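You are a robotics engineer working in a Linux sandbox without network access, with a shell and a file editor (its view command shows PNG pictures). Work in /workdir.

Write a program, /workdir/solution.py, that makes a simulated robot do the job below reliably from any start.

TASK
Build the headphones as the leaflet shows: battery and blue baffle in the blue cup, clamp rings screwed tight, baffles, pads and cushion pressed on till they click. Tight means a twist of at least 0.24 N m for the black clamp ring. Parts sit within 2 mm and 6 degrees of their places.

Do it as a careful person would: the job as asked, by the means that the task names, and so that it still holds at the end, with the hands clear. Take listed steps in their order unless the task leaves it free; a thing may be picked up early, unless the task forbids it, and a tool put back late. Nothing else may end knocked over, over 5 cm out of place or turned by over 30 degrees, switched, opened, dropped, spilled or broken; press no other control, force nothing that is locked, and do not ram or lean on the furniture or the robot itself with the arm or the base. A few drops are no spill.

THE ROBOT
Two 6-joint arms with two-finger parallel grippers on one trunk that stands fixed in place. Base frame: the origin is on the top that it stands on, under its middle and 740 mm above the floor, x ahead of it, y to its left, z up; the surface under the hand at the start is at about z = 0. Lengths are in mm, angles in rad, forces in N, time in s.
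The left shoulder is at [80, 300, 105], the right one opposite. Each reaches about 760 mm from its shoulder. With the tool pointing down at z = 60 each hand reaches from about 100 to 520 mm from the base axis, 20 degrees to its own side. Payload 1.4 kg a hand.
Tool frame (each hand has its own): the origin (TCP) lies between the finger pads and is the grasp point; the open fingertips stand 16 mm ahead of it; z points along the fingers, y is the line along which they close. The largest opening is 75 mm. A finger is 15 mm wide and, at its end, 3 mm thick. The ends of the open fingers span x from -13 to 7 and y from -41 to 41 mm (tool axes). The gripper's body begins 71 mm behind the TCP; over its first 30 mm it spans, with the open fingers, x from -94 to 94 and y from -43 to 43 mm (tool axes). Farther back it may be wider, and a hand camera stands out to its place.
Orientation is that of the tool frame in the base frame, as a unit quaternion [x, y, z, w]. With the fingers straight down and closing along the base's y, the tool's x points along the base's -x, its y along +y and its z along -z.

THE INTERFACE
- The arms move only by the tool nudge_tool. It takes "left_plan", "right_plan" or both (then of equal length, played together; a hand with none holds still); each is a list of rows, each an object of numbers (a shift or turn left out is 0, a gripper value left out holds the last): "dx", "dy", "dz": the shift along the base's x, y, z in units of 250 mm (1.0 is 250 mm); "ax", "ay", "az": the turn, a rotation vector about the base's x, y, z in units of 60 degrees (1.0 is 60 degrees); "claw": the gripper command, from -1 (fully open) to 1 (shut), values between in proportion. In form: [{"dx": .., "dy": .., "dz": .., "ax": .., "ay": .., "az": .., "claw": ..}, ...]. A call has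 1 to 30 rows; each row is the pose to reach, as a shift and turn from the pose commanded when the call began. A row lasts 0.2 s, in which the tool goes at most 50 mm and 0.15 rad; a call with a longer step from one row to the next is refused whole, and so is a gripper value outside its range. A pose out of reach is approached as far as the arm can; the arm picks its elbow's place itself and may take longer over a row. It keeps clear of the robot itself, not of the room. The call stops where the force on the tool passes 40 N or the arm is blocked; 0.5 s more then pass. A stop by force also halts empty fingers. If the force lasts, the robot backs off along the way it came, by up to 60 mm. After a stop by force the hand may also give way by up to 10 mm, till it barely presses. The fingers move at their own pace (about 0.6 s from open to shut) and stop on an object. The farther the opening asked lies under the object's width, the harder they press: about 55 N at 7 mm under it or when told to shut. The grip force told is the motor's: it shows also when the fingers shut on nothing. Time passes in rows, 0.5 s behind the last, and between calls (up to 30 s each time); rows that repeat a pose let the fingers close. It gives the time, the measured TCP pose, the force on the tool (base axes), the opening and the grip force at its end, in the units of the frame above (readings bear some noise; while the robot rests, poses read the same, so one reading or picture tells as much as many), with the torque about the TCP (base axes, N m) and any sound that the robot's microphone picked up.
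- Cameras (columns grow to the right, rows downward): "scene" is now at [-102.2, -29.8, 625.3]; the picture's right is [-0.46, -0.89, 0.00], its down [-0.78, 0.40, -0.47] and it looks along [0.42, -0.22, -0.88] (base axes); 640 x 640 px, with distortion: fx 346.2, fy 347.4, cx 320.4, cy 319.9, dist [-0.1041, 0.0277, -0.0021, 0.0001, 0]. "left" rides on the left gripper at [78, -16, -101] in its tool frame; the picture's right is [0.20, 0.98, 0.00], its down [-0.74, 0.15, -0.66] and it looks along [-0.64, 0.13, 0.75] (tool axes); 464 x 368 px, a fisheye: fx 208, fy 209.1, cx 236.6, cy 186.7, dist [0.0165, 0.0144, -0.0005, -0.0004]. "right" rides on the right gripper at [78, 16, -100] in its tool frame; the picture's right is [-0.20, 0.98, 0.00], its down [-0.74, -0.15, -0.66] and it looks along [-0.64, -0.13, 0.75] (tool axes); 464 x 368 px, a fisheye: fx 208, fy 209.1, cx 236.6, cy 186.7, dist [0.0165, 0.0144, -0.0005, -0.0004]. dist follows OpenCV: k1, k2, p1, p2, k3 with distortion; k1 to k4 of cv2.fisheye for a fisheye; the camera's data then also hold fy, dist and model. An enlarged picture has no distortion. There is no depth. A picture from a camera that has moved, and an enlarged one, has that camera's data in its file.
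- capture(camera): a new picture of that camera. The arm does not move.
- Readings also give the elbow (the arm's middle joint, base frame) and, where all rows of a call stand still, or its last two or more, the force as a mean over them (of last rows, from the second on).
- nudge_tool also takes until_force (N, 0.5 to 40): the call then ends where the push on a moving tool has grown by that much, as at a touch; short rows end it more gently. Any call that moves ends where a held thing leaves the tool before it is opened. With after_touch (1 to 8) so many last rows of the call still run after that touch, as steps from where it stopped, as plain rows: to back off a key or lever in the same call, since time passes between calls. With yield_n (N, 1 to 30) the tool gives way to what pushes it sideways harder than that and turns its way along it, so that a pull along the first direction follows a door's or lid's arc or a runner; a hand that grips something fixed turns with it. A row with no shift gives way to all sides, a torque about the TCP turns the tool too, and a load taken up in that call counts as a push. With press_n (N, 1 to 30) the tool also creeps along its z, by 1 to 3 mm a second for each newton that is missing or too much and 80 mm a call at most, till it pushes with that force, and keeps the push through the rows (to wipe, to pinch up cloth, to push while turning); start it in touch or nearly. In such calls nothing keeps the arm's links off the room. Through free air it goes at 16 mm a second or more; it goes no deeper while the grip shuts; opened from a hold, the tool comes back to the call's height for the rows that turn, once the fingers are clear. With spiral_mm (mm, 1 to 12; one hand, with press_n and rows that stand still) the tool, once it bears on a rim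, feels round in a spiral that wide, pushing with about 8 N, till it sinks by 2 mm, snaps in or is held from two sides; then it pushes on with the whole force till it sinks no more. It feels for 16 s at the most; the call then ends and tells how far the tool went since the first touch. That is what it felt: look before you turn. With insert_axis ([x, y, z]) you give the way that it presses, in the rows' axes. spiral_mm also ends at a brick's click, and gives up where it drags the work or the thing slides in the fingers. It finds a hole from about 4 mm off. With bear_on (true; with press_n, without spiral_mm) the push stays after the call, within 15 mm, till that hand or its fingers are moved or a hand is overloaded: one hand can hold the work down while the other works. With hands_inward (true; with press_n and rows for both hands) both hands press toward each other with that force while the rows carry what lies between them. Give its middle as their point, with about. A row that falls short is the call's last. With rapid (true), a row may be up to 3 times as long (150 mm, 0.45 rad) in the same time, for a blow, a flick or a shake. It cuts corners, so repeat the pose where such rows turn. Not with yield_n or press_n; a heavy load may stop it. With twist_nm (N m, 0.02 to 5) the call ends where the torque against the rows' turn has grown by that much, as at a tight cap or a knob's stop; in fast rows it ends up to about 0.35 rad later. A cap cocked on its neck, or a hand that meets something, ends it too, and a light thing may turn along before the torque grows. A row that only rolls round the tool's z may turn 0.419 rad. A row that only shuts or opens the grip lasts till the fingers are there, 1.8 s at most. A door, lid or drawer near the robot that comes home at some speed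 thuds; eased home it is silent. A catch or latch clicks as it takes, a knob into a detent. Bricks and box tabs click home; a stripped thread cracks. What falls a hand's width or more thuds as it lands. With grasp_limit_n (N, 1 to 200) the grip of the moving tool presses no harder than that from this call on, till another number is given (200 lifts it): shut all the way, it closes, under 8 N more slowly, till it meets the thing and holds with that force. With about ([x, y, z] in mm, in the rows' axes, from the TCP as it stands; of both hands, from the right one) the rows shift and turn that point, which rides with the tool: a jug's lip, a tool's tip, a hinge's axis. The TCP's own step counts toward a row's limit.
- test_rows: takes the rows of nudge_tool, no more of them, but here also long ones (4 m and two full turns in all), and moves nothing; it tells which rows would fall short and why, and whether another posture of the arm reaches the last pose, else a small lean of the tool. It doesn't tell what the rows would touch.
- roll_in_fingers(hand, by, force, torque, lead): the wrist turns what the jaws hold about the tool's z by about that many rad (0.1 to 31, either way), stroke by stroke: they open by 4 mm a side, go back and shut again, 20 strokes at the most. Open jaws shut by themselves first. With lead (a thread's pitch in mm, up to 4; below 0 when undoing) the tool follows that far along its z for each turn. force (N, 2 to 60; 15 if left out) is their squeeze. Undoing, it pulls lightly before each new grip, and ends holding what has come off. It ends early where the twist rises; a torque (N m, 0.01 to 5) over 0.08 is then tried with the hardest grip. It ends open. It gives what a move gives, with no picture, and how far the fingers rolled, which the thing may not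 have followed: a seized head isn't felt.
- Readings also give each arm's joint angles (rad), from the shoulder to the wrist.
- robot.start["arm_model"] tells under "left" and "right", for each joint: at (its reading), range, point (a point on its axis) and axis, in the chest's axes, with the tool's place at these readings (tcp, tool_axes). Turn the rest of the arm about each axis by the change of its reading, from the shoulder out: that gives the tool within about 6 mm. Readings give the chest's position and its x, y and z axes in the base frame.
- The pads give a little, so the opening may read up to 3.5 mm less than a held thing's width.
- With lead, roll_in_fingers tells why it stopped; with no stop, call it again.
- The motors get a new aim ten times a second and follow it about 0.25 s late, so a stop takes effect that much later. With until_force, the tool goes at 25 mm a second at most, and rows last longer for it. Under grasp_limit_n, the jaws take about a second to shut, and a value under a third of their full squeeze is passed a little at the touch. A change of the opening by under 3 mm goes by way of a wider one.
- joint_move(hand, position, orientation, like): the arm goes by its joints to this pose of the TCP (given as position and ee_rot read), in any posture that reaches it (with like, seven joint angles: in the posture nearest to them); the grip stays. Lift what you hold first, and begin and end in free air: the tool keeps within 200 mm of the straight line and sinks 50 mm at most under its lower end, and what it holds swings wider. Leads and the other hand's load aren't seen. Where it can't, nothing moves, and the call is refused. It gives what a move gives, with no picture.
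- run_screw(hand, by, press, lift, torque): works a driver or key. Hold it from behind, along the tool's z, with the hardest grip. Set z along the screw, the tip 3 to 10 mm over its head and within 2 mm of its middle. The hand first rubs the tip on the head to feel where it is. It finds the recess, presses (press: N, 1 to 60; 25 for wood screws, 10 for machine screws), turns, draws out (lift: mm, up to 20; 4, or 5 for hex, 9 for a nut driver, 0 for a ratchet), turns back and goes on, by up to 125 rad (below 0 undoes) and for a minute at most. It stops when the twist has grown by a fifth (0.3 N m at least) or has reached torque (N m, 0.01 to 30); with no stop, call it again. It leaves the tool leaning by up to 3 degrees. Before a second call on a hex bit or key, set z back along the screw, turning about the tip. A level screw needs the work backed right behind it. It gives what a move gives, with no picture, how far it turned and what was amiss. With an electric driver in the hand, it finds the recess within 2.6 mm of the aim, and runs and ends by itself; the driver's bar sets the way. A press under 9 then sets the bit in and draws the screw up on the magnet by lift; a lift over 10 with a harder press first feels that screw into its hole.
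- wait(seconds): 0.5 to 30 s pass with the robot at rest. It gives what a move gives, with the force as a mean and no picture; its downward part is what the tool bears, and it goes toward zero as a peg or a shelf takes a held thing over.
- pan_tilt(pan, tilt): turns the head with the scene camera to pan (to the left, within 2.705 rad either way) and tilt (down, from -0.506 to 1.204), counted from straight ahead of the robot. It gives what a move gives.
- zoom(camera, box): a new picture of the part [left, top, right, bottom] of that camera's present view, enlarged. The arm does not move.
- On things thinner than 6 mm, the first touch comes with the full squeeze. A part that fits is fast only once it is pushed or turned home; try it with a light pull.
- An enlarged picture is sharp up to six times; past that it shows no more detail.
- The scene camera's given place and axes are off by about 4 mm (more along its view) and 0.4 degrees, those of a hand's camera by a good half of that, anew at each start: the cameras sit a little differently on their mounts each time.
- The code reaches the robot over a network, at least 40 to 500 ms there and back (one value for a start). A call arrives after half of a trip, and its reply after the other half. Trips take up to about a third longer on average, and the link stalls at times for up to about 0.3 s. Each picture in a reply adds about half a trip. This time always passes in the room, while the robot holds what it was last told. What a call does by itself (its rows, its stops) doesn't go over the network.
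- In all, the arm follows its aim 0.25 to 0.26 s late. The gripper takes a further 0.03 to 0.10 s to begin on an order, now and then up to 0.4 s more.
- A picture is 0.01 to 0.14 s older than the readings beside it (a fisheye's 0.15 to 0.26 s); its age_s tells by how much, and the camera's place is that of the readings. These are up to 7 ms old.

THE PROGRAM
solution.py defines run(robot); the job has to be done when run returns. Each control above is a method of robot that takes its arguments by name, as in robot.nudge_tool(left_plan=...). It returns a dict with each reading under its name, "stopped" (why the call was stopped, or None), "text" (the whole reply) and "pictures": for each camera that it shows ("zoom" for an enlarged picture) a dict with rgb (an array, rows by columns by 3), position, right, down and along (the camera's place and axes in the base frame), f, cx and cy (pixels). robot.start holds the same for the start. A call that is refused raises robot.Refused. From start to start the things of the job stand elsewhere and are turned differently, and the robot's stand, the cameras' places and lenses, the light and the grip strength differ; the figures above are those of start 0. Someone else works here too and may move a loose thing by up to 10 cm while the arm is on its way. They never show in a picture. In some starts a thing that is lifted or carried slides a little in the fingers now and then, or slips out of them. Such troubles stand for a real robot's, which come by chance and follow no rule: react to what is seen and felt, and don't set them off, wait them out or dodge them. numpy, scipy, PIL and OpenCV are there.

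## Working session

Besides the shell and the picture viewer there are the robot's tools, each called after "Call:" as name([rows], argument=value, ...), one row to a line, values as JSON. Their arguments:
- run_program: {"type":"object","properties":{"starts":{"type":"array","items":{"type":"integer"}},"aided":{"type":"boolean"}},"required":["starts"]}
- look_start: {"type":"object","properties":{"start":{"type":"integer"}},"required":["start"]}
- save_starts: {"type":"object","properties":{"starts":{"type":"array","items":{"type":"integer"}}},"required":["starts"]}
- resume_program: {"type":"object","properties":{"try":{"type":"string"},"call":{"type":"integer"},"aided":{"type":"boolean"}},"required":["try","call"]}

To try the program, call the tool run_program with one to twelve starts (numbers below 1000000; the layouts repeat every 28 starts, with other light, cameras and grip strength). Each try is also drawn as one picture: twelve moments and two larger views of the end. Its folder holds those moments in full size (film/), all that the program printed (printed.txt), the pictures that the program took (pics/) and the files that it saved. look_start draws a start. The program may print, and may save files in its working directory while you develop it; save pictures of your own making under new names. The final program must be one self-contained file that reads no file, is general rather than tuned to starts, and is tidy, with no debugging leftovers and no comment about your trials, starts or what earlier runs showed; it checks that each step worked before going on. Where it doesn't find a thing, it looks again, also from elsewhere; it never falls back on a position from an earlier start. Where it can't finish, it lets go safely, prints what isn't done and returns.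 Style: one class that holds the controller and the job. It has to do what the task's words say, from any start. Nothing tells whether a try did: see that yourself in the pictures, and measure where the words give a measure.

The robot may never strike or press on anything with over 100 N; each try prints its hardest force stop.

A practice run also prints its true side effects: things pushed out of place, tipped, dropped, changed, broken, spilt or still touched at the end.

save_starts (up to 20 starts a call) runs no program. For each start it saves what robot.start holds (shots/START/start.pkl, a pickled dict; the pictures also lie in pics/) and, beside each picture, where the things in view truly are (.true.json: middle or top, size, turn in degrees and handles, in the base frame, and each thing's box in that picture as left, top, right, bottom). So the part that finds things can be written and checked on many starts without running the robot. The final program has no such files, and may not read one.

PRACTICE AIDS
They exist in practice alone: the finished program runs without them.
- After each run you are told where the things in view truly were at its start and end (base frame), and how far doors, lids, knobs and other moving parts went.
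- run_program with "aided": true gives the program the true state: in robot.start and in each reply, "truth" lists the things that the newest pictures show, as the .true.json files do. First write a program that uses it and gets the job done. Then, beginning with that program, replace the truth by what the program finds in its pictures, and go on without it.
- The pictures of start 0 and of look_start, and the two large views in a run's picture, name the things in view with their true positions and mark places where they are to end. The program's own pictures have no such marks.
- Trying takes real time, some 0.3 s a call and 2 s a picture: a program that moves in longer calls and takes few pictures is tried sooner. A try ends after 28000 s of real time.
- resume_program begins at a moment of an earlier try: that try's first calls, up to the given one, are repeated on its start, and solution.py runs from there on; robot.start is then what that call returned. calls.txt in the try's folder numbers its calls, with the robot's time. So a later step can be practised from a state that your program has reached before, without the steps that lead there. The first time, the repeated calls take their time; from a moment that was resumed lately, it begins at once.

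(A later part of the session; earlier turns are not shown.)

```bash
cd /workdir; cat src/50_arm.py src/60_plan.py
```

```text
# ---------------------------------------------------------------- the controller and the job

Setback = RuntimeError                                      # a step didn't work; it is tried anew from a fresh look
TROUBLES = Setback, ValueError, IndexError, cv2.error       # the others where a picture shows too little to reckon with

# An arm's error is: joint offsets (6), a shift of its base (3), and a local rest at the tool (6).
ARM_SIGMAS = [.015] * 3 + [.065] * 3 + [7, 7, 4] + [.7] * 3 + [.003] * 3
SEEN_SIGMAS = 5, 5, 4, .06, .06, .15                        # how well a loose part's pose is known before a close look


class HeadphoneBuilder:
    def __init__(self, robot):
        self.robot = robot
        self.readings = robot.start
        self.error = np.zeros(33)           # of both arms, then the frame's shift and turn between its blocks
        self.doubt = np.zeros((33, 33))     # the covariance of these
        self.arms = [self.make_arm('left', 1, slice(0, 15)), self.make_arm('right', -1, slice(15, 30))]
        self.read(robot.start)
        self.board = None                   # where the frame's middle was first seen
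        self.leaflet = None
        self.loose = []                     # the parts found that aren't built in yet
        self.models = dict(BARE)            # the shape of each place with what it holds
        self.steps = list(STEPS)            # what is left to do
        self.clicked = True                 # False while a click is waited for
        self.shunned = []                   # (arm, tool pose) and (None, stopover) not to be tried again in this step

    def make_arm(self, name, side, span):
        start = self.robot.start
        chain = make_chain(start['arm_model'][name], np.array(start['chest position']))
        lens = start['pictures'][name]
        tie = np.eye(15)                    # the base shift makes up for most of what the offsets do to the tool
        tie[6:9, :6] = -forward(chain, chain.at, True)[1][:3]
        self.doubt[span, span] = tie @ spread(*ARM_SIGMAS) @ tie.T
        return Record(name=name, side=side, span=span, chain=chain, lens=lens, aim=None, adrift=True, q=None, home=None,
                      mount=inv(self.read_pose(name)) @ camera_pose(lens), lead=np.zeros(6), opening=75.,
                      part=None, held=None, width=None, fingers=.6, calibrated=False)

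    # ------------------------------------------------------------ readings

    def read_pose(self, name):
        turn = Rotation.from_quat(self.readings[name + '_ee_rot']).as_rotvec()
        return pose(self.readings[name + '_position'], turn)

    def read(self, reply):
        """Takes in a reply.  The tool's position is told more finely than the joints, so it refines them."""
        self.readings = reply
        for arm in self.arms:
            q = np.array(reply[arm.name + '_joint angles'])[JOINTS]
            here, slope = forward(arm.chain, q, True)
            arm.q = q + np.linalg.pinv(slope[:3]) @ (reply[arm.name + '_position'] - here[:3, 3])
            arm.opening = reply[arm.name + '_grip_width']

    def call(self, control, **arguments):
        try:
            reply = getattr(self.robot, control)(**arguments)
        except self.robot.Refused as refusal:
            raise Setback(f'{control} was refused: {refusal}')
        if 'left_position' in reply:
            self.read(reply)
        heard = str(reply.get('heard'))
        if 'snap' in heard or 'pop' in heard:
            self.clicked = heard.rfind('snap') > heard.rfind('pop')
        return reply

    def tool(self, arm, q=None, error=None):
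        """True pose of the tool at joint readings."""
        q, error = arm.q if q is None else q, (self.error if error is None else error)[arm.span]
        return pose(error[6:9]) @ forward(arm.chain, q + error[:6]) @ pose(error[9:12], error[12:])

    def joints(self, arm, T, near=None):
        """Joint readings at which the tool truly has the poses T, and the room left to the joints' limits."""
        error = self.error[arm.span]
        T = pose(-error[6:9]) @ T @ inv(pose(error[9:12], error[12:]))
        q, room = inverse(arm.chain, T, None if near is None else near + error[:6])
        q = q - error[:6]
        return q, np.minimum(room, np.minimum(q - arm.chain.limits[:, 0], arm.chain.limits[:, 1] - q).min(-1))

    def frame_pose(self, error=None):
        x, y, angle = (self.error if error is None else error)[30:]
        return self.board @ pose((x, y, 0), (0, 0, angle))

    def place_pose(self, place):
        return self.frame_pose() @ PLACES[place]

    def place_at(self, point):
        return next((place for place in PLACES if norm((point - self.place_pose(place)[:3, 3])[:2]) < 35), None)

    # ------------------------------------------------------------ motion

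    def rows(self, arm, poses):
        steps = change(arm.aim, poses)
        for last, turn in zip(steps[:-1, 3:], steps[1:, 3:]):
            if norm(turn - last) > pi:      # past half a turn, keep going the same way round
                turn -= 2 * pi * unit(turn)
        steps /= [250] * 3 + [pi / 3] * 3
        return [dict(zip(('dx', 'dy', 'dz', 'ax', 'ay', 'az'), step.tolist())) for step in steps]

    def shift(self, arm, step):
        """Moves by a step from the commanded pose, even where that isn't known."""
        rows = [dict(zip(('dx', 'dy', 'dz'), (np.array(step) * k / 5 / 250).tolist())) for k in range(1, 6)]
        self.call('nudge_tool', **{arm.name + '_plan': rows})
        arm.adrift = True

    def anchor(self, arm):
        """Makes the commanded pose known again, where the arm is; only in free air.  An arm that is too near to
        the robot or too far out for that first moves toward the middle of its range."""
        for tries_left in range(4, -1, -1):
            T = forward(arm.chain, arm.q)
            try:
                self.call('joint_move', hand=arm.name, position=T[:3, 3].tolist(),
                          orientation=Rotation.from_matrix(T[:3, :3]).as_quat().tolist())
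                arm.aim, arm.adrift = T, False
                return
            except Setback:
                if not tries_left:
                    raise
                out = T[:2, 3] - arm.chain.base
                self.shift(arm, (*unit(out) * np.sign(250 - norm(out)) * 14, 6))

    def command(self, arm, commands, **options):
        """Plays joint commands, one to a row.  Tells whether a twist ended them; any other stop is a setback."""
        poses = []
        for T in forward(arm.chain, np.clip(commands, *(arm.chain.limits + [.004, -.004]).T)):
            last = poses[-1] if poses else arm.aim
            step = change(last, T)
            count = int(max(norm(step[:3]) / 48, norm(step[3:]) / .145)) + 1
            poses += [moved(last, step * (k + 1) / count) for k in range(count)]
        while poses:
            turned = norm(change(arm.aim, np.array(poses[:30]))[:, 3:], axis=1)
            count = int(np.cumprod(turned < 2.9).sum())
            rows = self.rows(arm, np.array(poses[:count]))
            reply = self.call('nudge_tool', **{arm.name + '_plan': rows}, **options)
            arm.aim, poses = poses[count - 1], poses[count:]
            if reply['stopped'] or any('out of reach' in key for key in reply):
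                arm.aim = forward(arm.chain, arm.q)
                if 'torque grew' in str(reply['stopped']):
                    return True
                arm.adrift = True
                raise Setback(f'the {arm.name} arm stopped short: {reply["stopped"] or "out of reach"}')
        return False

    def follow(self, arm, path, push=0., **options):
        """Takes the joints along a path, allowing for how they yield while the tool presses down with push N."""
        commands, arm.lead = led(arm.q, arm.lead, path)
        return self.command(arm, commands - push * forward(arm.chain, path, True)[1][:, 2] / STIFFNESS, **options)

    def trace(self, arm, poses):
        """Joint path from here through tool poses."""
        path = [arm.q]
        for T in poses:
            path.append(self.joints(arm, T, path[-1])[0])
        return np.array(path[1:])

    def glide(self, arm, T, speed):
        """Moves straight, at speed mm a row and slower at the end."""
        start = self.tool(arm)
        step = change(start, T)
        count = int(norm(step * LEVER) / speed * 1.5) + 1
        shares = np.sin(np.arange(1, count + 1) / count * pi / 2)
        self.follow(arm, self.trace(arm, [moved(start, step * share) for share in shares]))

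    def settle(self, arm, T, tolerance=1.):
        """Creeps on to a tool pose if the fingertips aren't within tolerance of their place."""
        for _ in range(2):
            if norm((carry(self.tool(arm), TIP) - carry(T, TIP)) * [1, 1, .6]) > tolerance:
                self.follow(arm, self.trace(arm, [T, T]))

    def relax(self, arm):
        """Stops pressing."""
        arm.lead = np.zeros(6)
        self.command(arm, np.array([arm.q] * 2))

    def wiggle(self, arm, T, top, bottom):
        """Sinks slowly from top to bottom mm over a tool pose while the soft wrist circles, less so at the end.
        That shakes off much of the joints' friction, and lets a part find its way past a rim."""
        heights = np.arange(top, bottom, -.3)
        angles = np.arange(len(heights)) * 2 * pi / 5
        radii = np.interp(heights - bottom, (1, 3, 3.5, 5), (0, 1, 1, 2.2))
        path = self.trace(arm, [pose((0, 0, z)) @ T for z in heights])
        levers = norm(forward(arm.chain, path[0], True)[1][:2, 3:5], axis=0)
        arm.lead = np.clip((path[-1] - path[0]) / .002, -1, 1) * [1, 1, 1, 0, 0, 1]
        path[:, 3:5] += np.c_[np.cos(angles), np.sin(angles)] * radii[:, None] / levers
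        self.command(arm, path + arm.lead * SLACK * .4)

    def jaws(self, arm, opening, force=200):
        """Moves the fingers alone."""
        self.call('nudge_tool', **{arm.name + '_plan': [{'claw': claw(opening)}]}, grasp_limit_n=force)


    # ------------------------------------------------------------ planning

    def fixed(self):
        """Shapes and poses of the board's fixtures and of the frame with what it holds."""
        things = [(FIXTURES, self.board)] + [(self.models[place], self.place_pose(place)) for place in PLACES]
        return things + [(POCKET, self.place_pose(place)) for place in TINT]

    def obstacles(self, but=None):
        return self.fixed() + [(part.kind.model, part.pose) for part in self.loose if part is not but]

    def clearance(self, points, but=None):
        """Least distances of sets of points from the table and the board, and from the things on them."""
        ground = np.minimum(points[..., 2], distances(GROUND, carry(inv(self.board), points))[0]).min(-1)
        gaps = np.full(points.shape[:-1], 20.)
        low = points[..., 2] < 100
        for model, T in self.obstacles(but):
            local = carry(inv(T), points[low])
            near = norm(local[:, :2], axis=1) < model.reach + 20
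            gap = np.full(len(local), 20.)
            gap[near] = distances(model, local[near]).min(0)
            gaps[low] = np.minimum(gaps[low], gap)
        return ground, gaps.min(-1)

    def posts(self, but=None):
        """Rows of x, y, top and radius of upright cylinders round everything that stands on the board or the table."""
        posts = [np.c_[carry(T, model.cylinders[:, [0, 1, 3]]), model.cylinders[:, 2]] for model, T in self.fixed()]
        for part in self.loose:
            if part is not but:
                points, at = carry(part.pose, part.kind.skin), middle(part)[:2]
                posts.append([*at, points[:, 2].max(), norm(points[:, :2] - at, axis=1).max()])
        return np.vstack(posts)

    def lack(self, points, but=None, margin=12):
        """How much higher points would have to be to pass over everything."""
        posts, points = self.posts(but), points[points[..., 2] < 110]
        over = norm(points[:, None, :2] - posts[:, :2], axis=-1) < posts[:, 3] + margin
        return np.max(np.maximum((over * posts[:, 2]).max(1), BOARD_TOP + 4) + margin - points[:, 2], initial=-99)

    def leeway(self, arm, q, opening):
        """How much room an arm has at joint angles: its hand to the leaflet and the sides of the room; and the least
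        of the other gaps: of its links to those, of its hand to the robot, and to the other arm at its home."""
        links, other = skeleton(arm.chain, q), self.arms[arm.side > 0]
        tool = self.tool(arm, q)
        of_hand, of_links = (np.min([distances(model, carry(inv(T), points)).min(0).min(-1) for model, T in
                                     ((ROOM, self.board), (LEAFLET, self.leaflet))], 0)
                             for points in (carry(tool, hand_points(opening)), links))
        whole = np.concatenate([carry(tool, HAND_BODY), links], -2)
        gaps = [of_links - 45, nearest(whole, self.body(other, other.home)) - 45, self.own_gap(arm, q, opening) + 7,
                self.own_gap(arm, q + self.error[arm.span][:6], opening) + 15]
        return np.array([of_hand, np.min(gaps, 0)])

    def own_gap(self, arm, q, opening):
        """The gap between a hand and the trunk or the two lowest links of its arm, less what the robot keeps."""
        balls = (HAND_BALLS[:, :3] + np.outer(HAND_BALLS[:, 4], [0, 1 - opening / 75, 0])) * [1, -arm.side, 1]
        balls = carry(forward(arm.chain, q), balls)
        to_links = norm(balls[..., None, :] - skeleton(arm.chain, q)[..., None, :12, :], axis=-1).min(-1) - 37
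        return (np.minimum(distances(TRUNK, balls).min(0), to_links) - HAND_BALLS[:, 3]).min(-1)

    def body(self, arm, q):
        """Points on an arm and its hand."""
        return np.vstack([skeleton(arm.chain, q), carry(self.tool(arm, q), HAND_BODY)])

    def strain(self, arm, poses, opening, but=None, snug=0, rise=RISE):
        """How awkward tool poses are to take, coming from rise mm higher.  From HOPELESS on, they won't do.
        snug is by how much the hand may come nearer to things than usual."""
        q, room = self.joints(arm, poses)
        raised, room_above = self.joints(arm, backed_off(poses, rise), q)
        room = np.minimum(room, room_above + .025)
        cost = np.full(room.shape, np.inf)
        ok = (room > .045 - .0075 * snug) & ~self.is_shunned(arm, poses)
        if ok.any():
            poses, q, room = poses[ok], q[ok], room[ok]
            ground, gap = self.clearance(carry(poses, hand_points(opening)), but)
            leeway = self.leeway(arm, np.array([q, raised[ok]]), opening).min((0, 1))
            out = norm(poses[:, :2, 3] - arm.chain.base, axis=-1)
            hits = np.max([.5 - ground, 1.2 - gap, (8 - leeway) / 2], 0) - snug
            terms = [(6 - gap) / (4 if snug else 2), (60 - leeway) / 25, (20 - leeway) / 6, (.25 - room) / .15,
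                     (.11 - room) / .03, (out - 380) / 80, tilt(poses @ pose(turn=(pi, 0, 0))) / .4, abs(q[:, 5]) / 2.5,
                     (.2 - gap) * 3]
            cost[ok] = np.square(np.maximum(terms, 0)).sum(0) + (hits > 0) * (HOPELESS + 10 * hits)
        return cost

    def is_shunned(self, arm, poses):
        gaps = [norm(change(T, poses) * LEVER, axis=-1) for other, T in self.shunned if other is arm]
        return np.min(gaps, 0) < 10 if gaps else np.zeros(poses.shape[:-2], bool)

    def grips(self, kind, start, but, extreme=False):
        """For each arm and grip that can take a part at start: the tool's poses on it, and how awkward each is.  In
        extreme grips the open fingers may be canted or stand to one side; the part then follows them as they shut."""
        pitches, found = np.arange(-12, 13) / 10 if extreme else np.arange(-4, 5) / 5, []
        turns = symmetries(kind, 1 + extreme)
        for arm, (grip, width), (cant, aside) in product(self.arms, kind.grips, SKEWS if extreme else SKEWS[:1]):
            if tilt(start @ grip) < 1.1:
                holds = np.array([turns @ grip_pose(grip, pitch) for pitch in pitches])
                opening = min(width + 10 + 2 * abs(aside), 75)
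                skew = pose(TIP + [0, np.sign(aside) * (opening - width - 10) / 2, 0], (cant, 0, 0)) @ pose(-TIP)
                costs = self.strain(arm, start @ holds @ skew, opening, but) + 30 * abs(cant) + abs(aside) / 4
                ok = costs.min(1) < HOPELESS
                if ok.any():
                    found.append(Record(arm=arm, grip=grip, width=width, opening=opening, skew=skew, start=start,
                                        holds=holds[ok], costs=costs[ok], pitches=pitches[ok]))
        return found

    def options(self, grips, goal, but):
        """The ways in which some grips can set their part down at goal, best first.  Pitching the hand toward its
        camera spoils the view."""
        found = []
        for way in grips:
            if tilt(goal @ way.grip) < 1.15:
                places = self.strain(way.arm, goal @ way.holds, way.width + 3, but, .7).min(1)
                costs = way.costs + (places + (way.pitches.clip(0) / .25) ** 2)[:, None]
                ok = costs < HOPELESS
                found += [Record(arm=way.arm, hold=hold, skew=way.skew, width=way.width, opening=way.opening, rise=RISE,
                                 pose=way.start @ hold, pick=pick, cost=cost)
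                          for hold, pick, cost in zip(way.holds[ok] @ way.skew, way.costs[ok], costs[ok])]
        return sorted(found, key=lambda option: option.cost)

    def rest(self, kind, T):
        """A pose raised or lowered until the part lies on the board or the table, or at its height in a cup."""
        points = carry(T, kind.skin)
        over = distances(GROUND, carry(inv(self.board), points) * [1, 1, 0] - [0, 0, 6]) < 0
        ground = (over * (BOARD_TOP + GROUND.cylinders[:, 3:])).max(0)
        seat = kind.seat[2, 3] * (self.place_at(carry(T, kind.middle)) in TINT)
        return pose((0, 0, seat + (ground - points[:, 2]).max())) @ T

    def free_spots(self, part):
        """Points of the board with room for a part and the fingers round it, the nearest to the part first."""
        spots = carry(self.board, np.array([(x, y, 0) for x in range(-120, 120, 20) for y in range(-340, 341, 20)]))
        posts = self.posts(part)
        room = (norm(spots[:, None, :2] - posts[:, :2], axis=-1) - posts[:, 3]).min(1)
        spots = spots[room > min(part.kind.radius + 22, np.sort(room)[-12])]
        return spots[norm(spots - part.pose[:3, 3], axis=1).argsort()]

    def stopover(self, part, goal):
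        """The best pose on the board to which one grip can bring a part, for another to take it on toward its goal:
        one in which it rights itself by a step; failing that, just as it lies now."""
        kind, found = part.kind, [Record(cost=np.inf, pose=None, options=[])]
        spots = self.free_spots(part)
        spots = spots[np.linspace(0, len(spots) - 1, 14).astype(int)]
        lean = nearest_lean(kind, part.pose)[0]
        righted = pose(turn=(0, kind.leans[lean], 0))
        fallen = pose(turn=(0, nearest_lean(kind, righted)[0], 0))
        for extreme, (before, after) in product((False, True), ((righted, fallen), (part.pose, part.pose))):
            grips = self.grips(kind, part.pose, part, extreme)
            angles = np.arange(1 if kind.symmetry == ROUND and before is righted else 8) * pi / 4
            for spot, angle in product(spots, angles):
                T, lying = (self.rest(kind, pose(spot) @ yaw(angle) @ pose(-carry(turn, kind.middle)) @ turn)
                            for turn in (before, after))
                first = [] if self.is_shunned(None, T) else self.options(grips, pose((0, 0, 1.5)) @ T, part)
                again = self.grips(kind, lying, part) if first else []
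                costs = [option.cost for option in self.options(again, goal, part)]
                costs += [30 + way.costs.min() for way in again if lean]
                if costs:
                    cost = first[0].cost + min(costs) + norm(spot - part.pose[:3, 3]) / 300
                    found.append(Record(cost=cost, pose=T, options=first))
            if len(found) > 1:
                break
        return min(found, key=lambda stop: stop.cost)

    def ways(self, part, goal):
        """The grips to take on a part, best first, and the stopover that they lead to (None: they lead to its goal).
        A part that lies askew or awkwardly is rather laid flat in a handy spot first, for a surer grip."""
        options = self.options(self.grips(part.kind, part.pose, part), goal, part)
        askew = nearest_lean(part.kind, part.pose)[1] > .15
        cost = options[0].cost + 10 * askew if options else np.inf
        if cost > 7:
            stop = self.stopover(part, goal)
            if stop.cost + 3 < cost:
                return stop.options, stop.pose
        return options, None

    def route(self, arm, goal, pull, aside, roll):
        """Joint path up, across over everything and down to the joint angles goal.  Its middle is drawn toward the
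        arm's base by pull mm and away from its side of the room by aside mm; the hand's ends swing by roll mm."""
        ends = np.array([arm.q, goal])
        body = hand_points(max(arm.opening, 40))
        if arm.part:
            body = np.vstack([body, carry(arm.held, arm.part.kind.skin[::len(arm.part.kind.skin) // 80 + 1])])
        tips = self.tool(arm, ends)
        tops, raised_tips = ends, tips.copy()
        for _ in range(2):
            between = self.tool(arm, np.linspace(*tops, 20))
            length = norm(change(between[:-1], between[1:]) * LEVER * [1, 1, 1, 2, 2, 2], axis=1).sum()
            shares = np.linspace(0, 1, int((length + 2 * norm([pull, aside, 2 * roll])) / 28) + 2)
            shares = (shares + (1 - np.cos(shares * pi)) / 2)[:, None] / 2
            across = tops[0] + shares * (tops[1] - tops[0]) + np.sin(shares * pi) * [0, 0, 0, 0, 0, roll] / LEVER
            level = self.tool(arm, across)
            detour = pull * unit(level[:, :2, 3] - arm.chain.base) + [0, aside * arm.side]
            level[:, :2, 3] -= detour * np.sin(shares * pi)
            level[:, 2, 3] = tips[:, 2, 3].min()
            height = level[0, 2, 3] + self.lack(carry(level, body), arm.part)
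            raised_tips[:, 2, 3] = np.maximum(tips[:, 2, 3], height)
            level[:, 2, 3] = raised_tips[0, 2, 3] + shares[:, 0] * np.diff(raised_tips[:, 2, 3])
            across, room = self.joints(arm, level, across)
            if room.min() < -.3:
                return None
            across = np.clip(across, *(arm.chain.limits + [.02, -.02]).T)
            tops = across[[0, -1]]
        up, down = (np.linspace(a, b, 2 + int(rise / 20))[1:] for a, b, rise in
                    zip((arm.q, tops[1]), (tops[0], goal), (raised_tips - tips)[:, 2, 3]))
        return np.vstack([up, across[1:], down])

    def routes(self, arm, goal):
        """Joint paths to the joint angles goal: those as roomy as their ends, then those with a narrow passage."""
        narrow = []
        for path in (self.route(arm, goal, *detour) for detour in DETOURS):
            if path is not None:
                hand, rest = self.leeway(arm, path, arm.opening)
                if hand.min() > min(26, hand[0], hand[-1]) - 6:
                    if rest.min() > min(26, *rest[:3], *rest[-3:]) - 6:
                        yield path
                    elif rest.min() > 8:
                        narrow.append(Record(path=path, room=rest.min()))
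        yield from (route.path for route in sorted(narrow, key=lambda route: -route.room))

    def objection(self, arm, path):
        """What the robot says against following a joint path, if anything."""
        poses = forward(arm.chain, led(arm.q, arm.lead, path)[0])
        text = self.call('test_rows', **{arm.name + '_plan': self.rows(arm, poses)})['text']
        return text if 'fall short' in text else ''

    def plan(self, arm, T, then):
        """A joint path to a tool pose, from which the pose then is in reach, or None if there is no clear one."""
        goal, room = self.joints(arm, T)
        last = [goal, self.joints(arm, then, goal)[0]]
        for _, path in zip(range(8 * (room > 0)), self.routes(arm, goal)):
            objection = self.objection(arm, np.vstack([path[:-1:len(path) // 20 + 1], last]))
            if not objection:
                return path
            if 'no clear posture' in objection:
                break
        return None

    def travel(self, choices):
        """Goes over the first of some choices (of an arm, a pose for it and its fingers' opening) to which there is a
        way, as far above it as that choice's rise, and returns it."""
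        for _, choice in zip(range(25), (choice for choice in choices if not self.is_shunned(choice.arm, choice.pose))):
            arm = choice.arm
            self.park(self.arms[arm.side > 0])
            if not arm.part and abs(arm.opening - choice.opening) > 3:
                self.jaws(arm, choice.opening)
            path = self.plan(arm, backed_off(choice.pose, choice.rise), choice.pose)
            self.shunned.append((arm, choice.pose))
            if path is not None:
                self.follow(arm, path)
                self.shunned.pop()
                return choice
        raise Setback('no way for the arm to get there')

    def ranked(self, arm, poses, costs, rise=0):
        return [Record(arm=arm, pose=poses[k], cost=costs[k], rise=rise, opening=75)
                for k in costs.argsort() if costs[k] < HOPELESS]

    def make_homes(self):
        """Chooses where each arm waits: as far out to its side as the room allows."""
        for arm in self.arms:
            angle = arm.side * np.arcsin(np.clip(arm.side * self.board[1, 3] + 130, -30, 230) / 230)
            T = pose((*arm.chain.base, 110), (0, 0, angle)) @ pose((230, 0, 0)) @ grip_pose(np.eye(4), 0)
            arm.home = self.joints(arm, T)[0]

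    def park(self, arm):
        T = self.tool(arm, arm.home)
        if norm(change(self.tool(arm), T) * LEVER) > 30:
            path = self.plan(arm, T, T)
            if path is None:
                raise Setback(f'no way back for the {arm.name} arm')
            self.follow(arm, path)

    def hover(self, arms, point, distances=(65,), roll=0.):
        """Brings one of some arms to where its camera sees a point well, its wrist rolled by about roll."""
        poses = np.array([pose(point) @ yaw(k * pi / 8) @ grip_pose(np.eye(4), pitch) @ pose((0, 0, -distance))
                          for distance in distances for pitch in np.arange(-3, 4) / 4 for k in range(16)])
        choices = []
        for arm in arms:
            costs = self.strain(arm, pose((0, 0, -20)) @ poses, 75, rise=20)
            costs += norm(poses[:, :3, 3] - point, axis=1) / 40
            costs += np.square((self.joints(arm, poses)[0][:, 5] - roll) / (.4 if roll else 2))
            choices += self.ranked(arm, poses, costs)
        return self.travel(sorted(choices, key=lambda choice: choice.cost)).arm
```

```bash
cd /workdir; cat src/70_look.py src/80_find.py
```

```text
    # ------------------------------------------------------------ looking

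    def picture(self, camera, view, point=None, radius=None):
        """A new picture from the camera of a view: all of it, or enlarged on a ball round a point."""
        if point is None:
            lens = self.call('capture', camera=camera)['pictures'][camera]
        else:
            size = np.array(view.lens['rgb'].shape[1::-1])
            half = min(radius * view.lens['f'] / norm(point - view.pose[:3, 3]), size.min() / 2)
            middle = np.clip(project(view, point), half, size - half)
            box = np.r_[middle - half, middle + half].round().astype(int).tolist()
            lens = self.call('zoom', camera=camera, box=box)['pictures']['zoom']
        return Record(lens=lens, pose=camera_pose(lens) if camera == 'scene' else view.pose, blockers=[],
                      softened={}, rgb=cv2.GaussianBlur(lens['rgb'].astype(np.float32), (0, 0), .7))

    def look(self, arm, point=None, radius=None):
        """A picture from a hand."""
        view = self.picture(arm.name, Record(lens=arm.lens, pose=self.tool(arm) @ arm.mount), point, radius)
        view.blockers = [lambda points: hand_distance(carry(arm.mount @ inv(view.pose), points), arm.opening) - .6]
        return view

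    def face(self, point):
        """Turns the head toward a point and takes a picture."""
        x, y, z = point - self.robot.start['pictures']['scene']['position'] * [1, 0, 1]
        self.call('pan_tilt', pan=float(np.arctan2(y, x + 60)), tilt=float(min(np.arctan2(-z, np.hypot(x, y)), 1.2)))
        return self.picture('scene', None)

    def find_fingers(self, arm):
        """Corrects the camera's place on the hand by where it sees the open fingertips, till that is done well."""
        if arm.fingers < .85:
            T, rows = self.tool(arm), tip_outline(75)
            view = self.look(arm, carry(T, TIP / 2), 52)
            starts = [slide(view, rows, pose(depth * view.pose[:3, 2]) @ T, 9)[0] for depth in range(-8, 9, 4)]
            found = max((fit(view, rows, start, spread(3, 3, 4, .003, .003, .003), (5, 3, 2, 1.5), mean=T)
                         for start in starts), key=lambda found: found.score)
            if found.score > arm.fingers:
                arm.mount, arm.fingers = inv(found.pose) @ view.pose, found.score
        return arm.fingers > .6

    def forget(self, arm, share):
        """The local rest of an arm's error changes as the arm moves: lets go of a share of it."""
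        local, keep = slice(arm.span.stop - 6, arm.span.stop), np.ones(33)
        keep[local] = 1 - share
        self.error, self.doubt = self.error * keep, self.doubt * np.outer(keep, keep)
        self.doubt[local, local] += spread(*ARM_SIGMAS[9:]) * (1 - (1 - share) ** 2)

    def fix(self, arm, view, enough=.45, good=.57):
        """Corrects the errors of an arm and of the frame by where the arm's view shows the frame, if that fit scores
        enough.  Tells whether it does."""
        T, model, tool = self.frame_pose(), frame_shape(self.models), self.tool(arm)
        slope = np.array([twist(inv(T) @ tool @ inv(self.tool(arm, error=error)) @ self.frame_pose(error))
                          for error in self.error + 1e-4 * np.eye(33)]).T / 1e-4
        prior, rows = slope @ self.doubt @ slope.T, outline(view, model, T)
        reach = 5 + 2 * np.sqrt(np.diag(prior) @ [1, 1, 0, 0, 0, 100 ** 2])

        def best(first, others, reach):
            return max((fit(view, rows, start, prior * 4, reaches, mean=T)
                        for start in [first] + [slide(view, rows, other, reach)[0] for other in others]
                        for reaches in ((8, 5, 3, 2, 1.5), (3, 2, 1.5))), key=lambda found: found.score)

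        found = best(T, [T], reach)
        for hops in HOPS @ np.linalg.cholesky(prior).T:
            if found.score < good:          # it may have caught on neighbouring edges
                near = found.pose if found.score > .4 else T
                found = best(found.pose, [near @ pose(hop[:3], hop[3:]) for hop in hops], reach + 10)
        found = fit(view, model, found.pose, prior, (2, 1.5), mean=T)
        if found.score < enough or found.count < 25:
            return False
        gain = self.doubt @ slope.T @ inv(prior)
        self.error = self.error + gain @ twist(inv(T) @ found.pose)
        self.doubt = self.doubt - gain @ (prior - inv(inv(prior) + found.info)) @ gain.T
        view.pose = self.tool(arm) @ arm.mount
        return True

    def watch(self, arm, place, share, part=None):
        """Fixes the frame by a close view of a place, after a wide one if the arm has moved much or the place is
        the band, which looks the same all along.  Returns the close view, and whether the frame was made out."""
        fixed = False
        for close in (False, True) if share == 1 or place == 'band' else (True,):
            self.forget(arm, .3 if fixed else share)
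            point = carry(self.place_pose(place), OVER) if close else None
            view = self.look(arm, point, 90 if place == 'band' else 60)
            if part:
                view.blockers.append(blocker(part.kind.model, self.tool(arm) @ arm.held if arm.part else part.pose))
            fixed |= self.fix(arm, view)
        del view.blockers[1:]
        if not fixed:
            self.doubt[30:, 30:] += spread(2, 2, .02)
        return view, fixed

    def close_in(self, arm, point):
        """Fixes the frame by ever closer views, the last of a point; or, if they don't bear each other out, not at all.
        The widest may be blurred."""
        before, whole = (self.error, self.doubt.copy()), carry(self.frame_pose(), OVER)
        for aim, radius, enough in (None, None, .3), (whole, 135, .5), (point, 60, .66):
            if not self.fix(arm, self.look(arm, aim, radius), enough, .72):
                self.error, self.doubt = before
                return False
            self.forget(arm, .3)
        return True

    def calibrate(self, arm):
        """Learns how an arm and its camera truly stand, from views of the cups in several postures."""
        near, far = sorted(TINT, key=lambda place: norm(self.place_pose(place)[:2, 3] - arm.chain.base))
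        fixes = 0
        for place, roll in (near, .01), (far, .8), (near, -.9), (far, -.5), (near, .6):
            point = carry(self.place_pose(place), OVER)
            try:
                self.hover([arm], point, (65, 110, 170), roll)
            except Setback:
                self.recover()
                continue
            self.forget(arm, 1)
            fixes += self.find_fingers(arm) and self.close_in(arm, point)
            if fixes == 3:
                arm.calibrated = True
                return
        raise Setback(f'the {arm.name} hand does not make out the cups')

    def surroundings(self, part):
        """What may hide a part."""
        return [blocker(model, T) for model, T in self.obstacles(part)[1:] if norm(T[:3, 3] - middle(part)) < 110]

    def see(self, arm, part):
        """Finds a loose part from close by.  Returns its pose as the arm sees it."""
        kind = part.kind
        view = self.look(arm, middle(part), kind.radius + 22)
        view.blockers += self.surroundings(part)
        found = locate(view, kind, [part.pose], 14, SEEN_SIGMAS, .82)
        if found.score < .7 or not part.sure:
            other = locate(view, kind, self.guesses(kind, middle(part)), 14, SEEN_SIGMAS, .82)
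            found = other if other.score > found.score + .04 * part.sure else found
        if found.score < kind.least:
            self.drop(part)
            self.search(self.look(arm), self.table_points(middle(part) - 130, middle(part) + 130))
            raise Setback(f'the {part.name} is not where it was')
        if tilt(found.pose) < .1:
            found = favour(view, kind, found, levelled(kind, found.pose), (5, 5, 5, .003, .003, .05))
        seen = aligned(kind, found.pose, part.pose)
        lying = self.rest(kind, seen)
        propped = (seen - lying)[2, 3] > (0 if self.place_at(middle(part)) else 10)
        part.pose, part.sure, part.merit = seen if propped else lying, True, 2
        return seen

    def feel(self, arm):
        if abs(arm.opening + 1 - arm.width) > 5:
            raise Setback(f'the {arm.part.name} is not in the fingers')

    def check_hold(self, arm, view):
        """Notices if the part in a hand has slid or swung between the fingers."""
        self.feel(arm)
        part, tool = arm.part, self.tool(arm)
        part.pose = tool @ arm.held
        view.blockers += self.surroundings(part)
        found = locate(view, part.kind, [part.pose], 6, (1.5, 1.5, 1.5, .05, .05, .05))
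        if 0 < found.score < .4:
            swung = [tool @ pose(TIP, (0, angle, 0)) @ pose(-TIP) @ arm.held for angle in np.arange(-6, 7) / 4]
            found = locate(view, part.kind, swung, 12, (3, 3, 3, .1, .1, .1))
        clear = found.score > .5 and found.count > 15
        if clear and favour(view, part.kind, found, part.pose, (.1, .1, .1, .002, .002, .002)) is found:
            slid = norm(change(aligned(part.kind, part.pose, found.pose), found.pose) * LEVER)
            part.pose, arm.held = found.pose, inv(tool) @ found.pose
            if slid > 35:
                raise Setback(f'the {part.name} has slid in the fingers')

    def sight(self, arm, place, share):
        """Looks at a place and at the part held over it.  Returns the tool's pose at which that part is seated."""
        kind = arm.part.kind
        view, fixed = self.watch(arm, place, share, arm.part)
        self.check_hold(arm, view)
        if not fixed and share == 1:
            raise Setback(f'the place of the {arm.part.name} is not to be made out')
        return aligned(kind, self.place_pose(place) @ kind.seat, self.tool(arm) @ arm.held) @ inv(arm.held)

    def examine(self, arm, part, place, share):
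        """Finds how a part lies at its place.  Tells whether it is seated there."""
        kind = part.kind
        view = self.watch(arm, place, share, part)[0]
        if len(kind.model.label):
            view = self.look(arm, middle(part), kind.radius + 12)
        view.blockers += self.surroundings(part)
        seat = aligned(kind, self.place_pose(place) @ kind.seat @ pose((0, 0, kind.proud)), part.pose)
        found = locate(view, kind, [part.pose, seat, pose((0, 0, kind.entry)) @ seat], 6, (2, 2, 2, .05, .05, .05))
        found = favour(view, kind, found, seat, (1, 1, .05, .002, .002, .02))
        part.pose, part.sure = max(found.pose, self.rest(kind, found.pose), key=lambda T: T[2, 3]), found.score > .4
        off = part.off = change(aligned(kind, seat, found.pose), found.pose)
        return part.sure and max(norm(off[:2]) / kind.play, off[2] / (1.2 + kind.proud / 3), norm(off[3:]) / .06) < 1

    # ------------------------------------------------------------ finding things

    def table_points(self, low, high):
        """A grid on the board and the table between two corners, but for the cups and the leaflet."""
        points = grid(low, high)
        points[:, 2] = BOARD_TOP * on_board(self.board, points)
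        x, y, _ = abs(carry(inv(self.place_pose('blue')), points) + [0, 66, 0]).T
        ahead, aside, _ = carry(inv(self.leaflet), points).T
        return points[(np.hypot(x, y - 66) > 45) & ((ahead < -12) | (abs(aside) > 220))]

    def in_sight(self, view, points):
        """Which points are in a view and not behind an arm."""
        camera = view.pose[:3, 3]
        seen = in_frame(view, project(view, points), 25)
        links = np.vstack([self.body(arm, arm.q) for arm in self.arms]) - camera
        links = links[norm(links, axis=1) > 150]
        rays, lengths = unit(points - camera), norm(points - camera, axis=1)
        for link in links:
            along = np.clip(rays @ link, 0, lengths)
            seen &= link @ link + along * (along - 2 * rays @ link) > 40 ** 2
        seen[seen] = unblocked(view, points[seen])
        return seen

    def fit_frame(self, view, guesses):
        found = locate(view, Record(model=frame_shape(BARE), symmetry=1), guesses, 25, (15, 15, 8, .01, .01, .08))
        T = found.pose
        ray = T[:3, 3] - view.pose[:3, 3]
        return pose(T[:3, 3] + ray * (BOARD_TOP - T[2, 3]) / ray[2]) @ yaw(np.arctan2(T[1, 0], T[0, 0])), found.score

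    def find_leaflet(self, view):
        """Finds where along the board's far edge the leaflet stands, by its print."""
        y, z = np.mgrid[-270:270:2., 110:280:4.]
        grey = sample(view.rgb, project(view, carry(self.board @ LEAFLET_AT, np.stack([0 * y, y, z], -1)))).mean(-1)
        ink = abs(np.diff(grey)).mean(1)
        sums = np.convolve(np.minimum(ink, np.median(ink)), np.ones(205), 'valid')
        self.leaflet = self.board @ LEAFLET_AT @ pose((0, y[sums.argmax() + 102, 0], 0))

    def find_frame(self):
        """Finds the headphone frame by its dark cups: first roughly, then with the arms out of the way."""
        for y in 0, -250, 250:
            whole = self.face(np.array([330., y, 0]))
            points = grid((120, -600), (520, 600)) + OVER + [0, 0, BOARD_TOP]
            spots = likely_spots(whole, CUP, points[in_frame(whole, project(whole, points))])
            for _, (point, _) in zip(range(5), spots):
                view = self.picture('scene', whole, point + [50, 0, 0], 210)
                guesses = [pose((*point[:2], BOARD_TOP)) @ yaw(angle) @ inv(PLACES[place])
                           for place in TINT for angle in (0, -.15, .15)]
                board, score = self.fit_frame(view, guesses)
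                if score > .3:
                    self.board, self.leaflet = board, board @ LEAFLET_AT
                    self.make_homes()
                    for arm in self.arms:
                        self.park(arm)
                    whole = self.face(board[:3, 3])
                    self.board, score = self.fit_frame(self.picture('scene', whole, board[:3, 3], 160), [board])
                    if score > .6:
                        self.find_leaflet(whole)
                        self.doubt[30:, 30:] = spread(1, 1, .01)
                        return
                    break
        self.board = None
        raise Setback('the headphone frame is not to be seen')

    def guesses(self, kind, point):
        """The ways in which a part may lie at a point: flat, tipped over a near edge of the board, or awry in a cup."""
        tips, in_cup = [np.eye(4)], self.place_at(point) in TINT
        for angle in np.arange(0, 8, 1 if in_cup else 2) * pi / 4:
            out, axis = (self.board @ yaw(angle))[:3, :2].T
            if in_cup or np.diff(on_board(self.board, point + np.outer([-kind.radius - 6, 14], out)) * 1) < 0:
                tips += [pose(turn=axis * np.arctan(slope / kind.radius)) for slope in (5, 10, 17)]
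        turns = np.arange(12 // kind.symmetry or 1) * pi / 6
        return [self.rest(kind, pose(point) @ tip @ yaw(angle) @ pose(turn=(0, lean, 0)) @ pose(-kind.middle))
                for tip in tips for angle in turns for lean in kind.leans]

    def missing(self, name):
        return sum(step[0] == name for step in self.steps) - sum(part.name == name for part in self.loose)

    def note(self, name, T, merit):
        """Enters a part that was seen, unless better ones were seen in its place or of its kind."""
        kind = KINDS[name]
        part = Record(name=name, kind=kind, pose=T, merit=merit, sure=False, off=None)
        rivals = [other for other in self.loose if norm(middle(other) - middle(part)) < max(kind.slim, other.kind.slim)]
        if all(other.merit < merit for other in rivals):
            self.loose = [other for other in self.loose if not any(other is rival for rival in rivals)] + [part]
            if self.missing(name) < 0:
                self.drop(min((other for other in self.loose if other.name == name), key=lambda other: other.merit))

    def drop(self, part):
        self.loose = [other for other in self.loose if other is not part]

    def search(self, view, points):
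        """Notes the parts that a view shows at some points.  Tells which of the points it shows."""
        seen = self.in_sight(view, points)
        for name, kind in KINDS.items():
            spots = likely_spots(view, kind, points[seen] + [0, 0, .8 * kind.height], self.board)
            for _, (point, likeness) in zip(range(3 * (name in dict(self.steps))), spots):
                if any(norm(middle(part) - point) < part.kind.slim + 8 and part.merit > 1.45 for part in self.loose):
                    continue
                found = locate(view, kind, self.guesses(kind, point), kind.radius / 3 + 5, (5, 5, 5, .05, .05, .2))
                T = found.pose
                for _ in range(2):
                    ray = T[:3, 3] - view.pose[:3, 3]
                    T = pose(ray * (self.rest(kind, T) - T)[2, 3] / ray[2]) @ T
                if found.score > .3 and found.score + likeness > 1.15:
                    self.note(name, T, found.score + likeness)
        return seen

    def survey(self, wanted):
        """Looks for the parts: from the head, then with the hands where the head can't see and, if one of the
        wanted kind is still missing, everywhere."""
        for arm in self.arms:
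            self.park(arm)
        points = self.table_points((-70, self.board[1, 3] - 500), (660, self.board[1, 3] + 500))
        whole, unseen = self.face(self.board[:3, 3]), np.ones(len(points), bool)
        for x, y in product((-220, 80), (-300, 0, 300)):
            unseen &= ~self.search(self.picture('scene', whole, carry(self.board, np.array([x, y, 0])), 230), points)
        for todo, names in (unseen, list(KINDS)), (np.ones(len(points), bool), [wanted]):
            todo &= (points[:, 0] > -20) & (points[:, 0] < 620) & (abs(points[:, 1] - self.board[1, 3]) < 450)
            while todo.sum() > 150 and any(self.missing(name) > 0 for name in names):
                few = points[todo][::todo.sum() // 300 + 1]
                point = few[np.exp(-(norm(few[:, None] - few, axis=-1) / 90) ** 2).sum(1).argmax()]
                gap = norm(points - point, axis=1)
                todo &= gap > 50
                try:
                    arm = self.hover(self.arms, point, (110, 150))
                except Setback:
                    self.recover()
                else:
                    todo[gap < 220] &= ~self.search(self.look(arm), points[gap < 220]) | (gap[gap < 220] > 170)
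```

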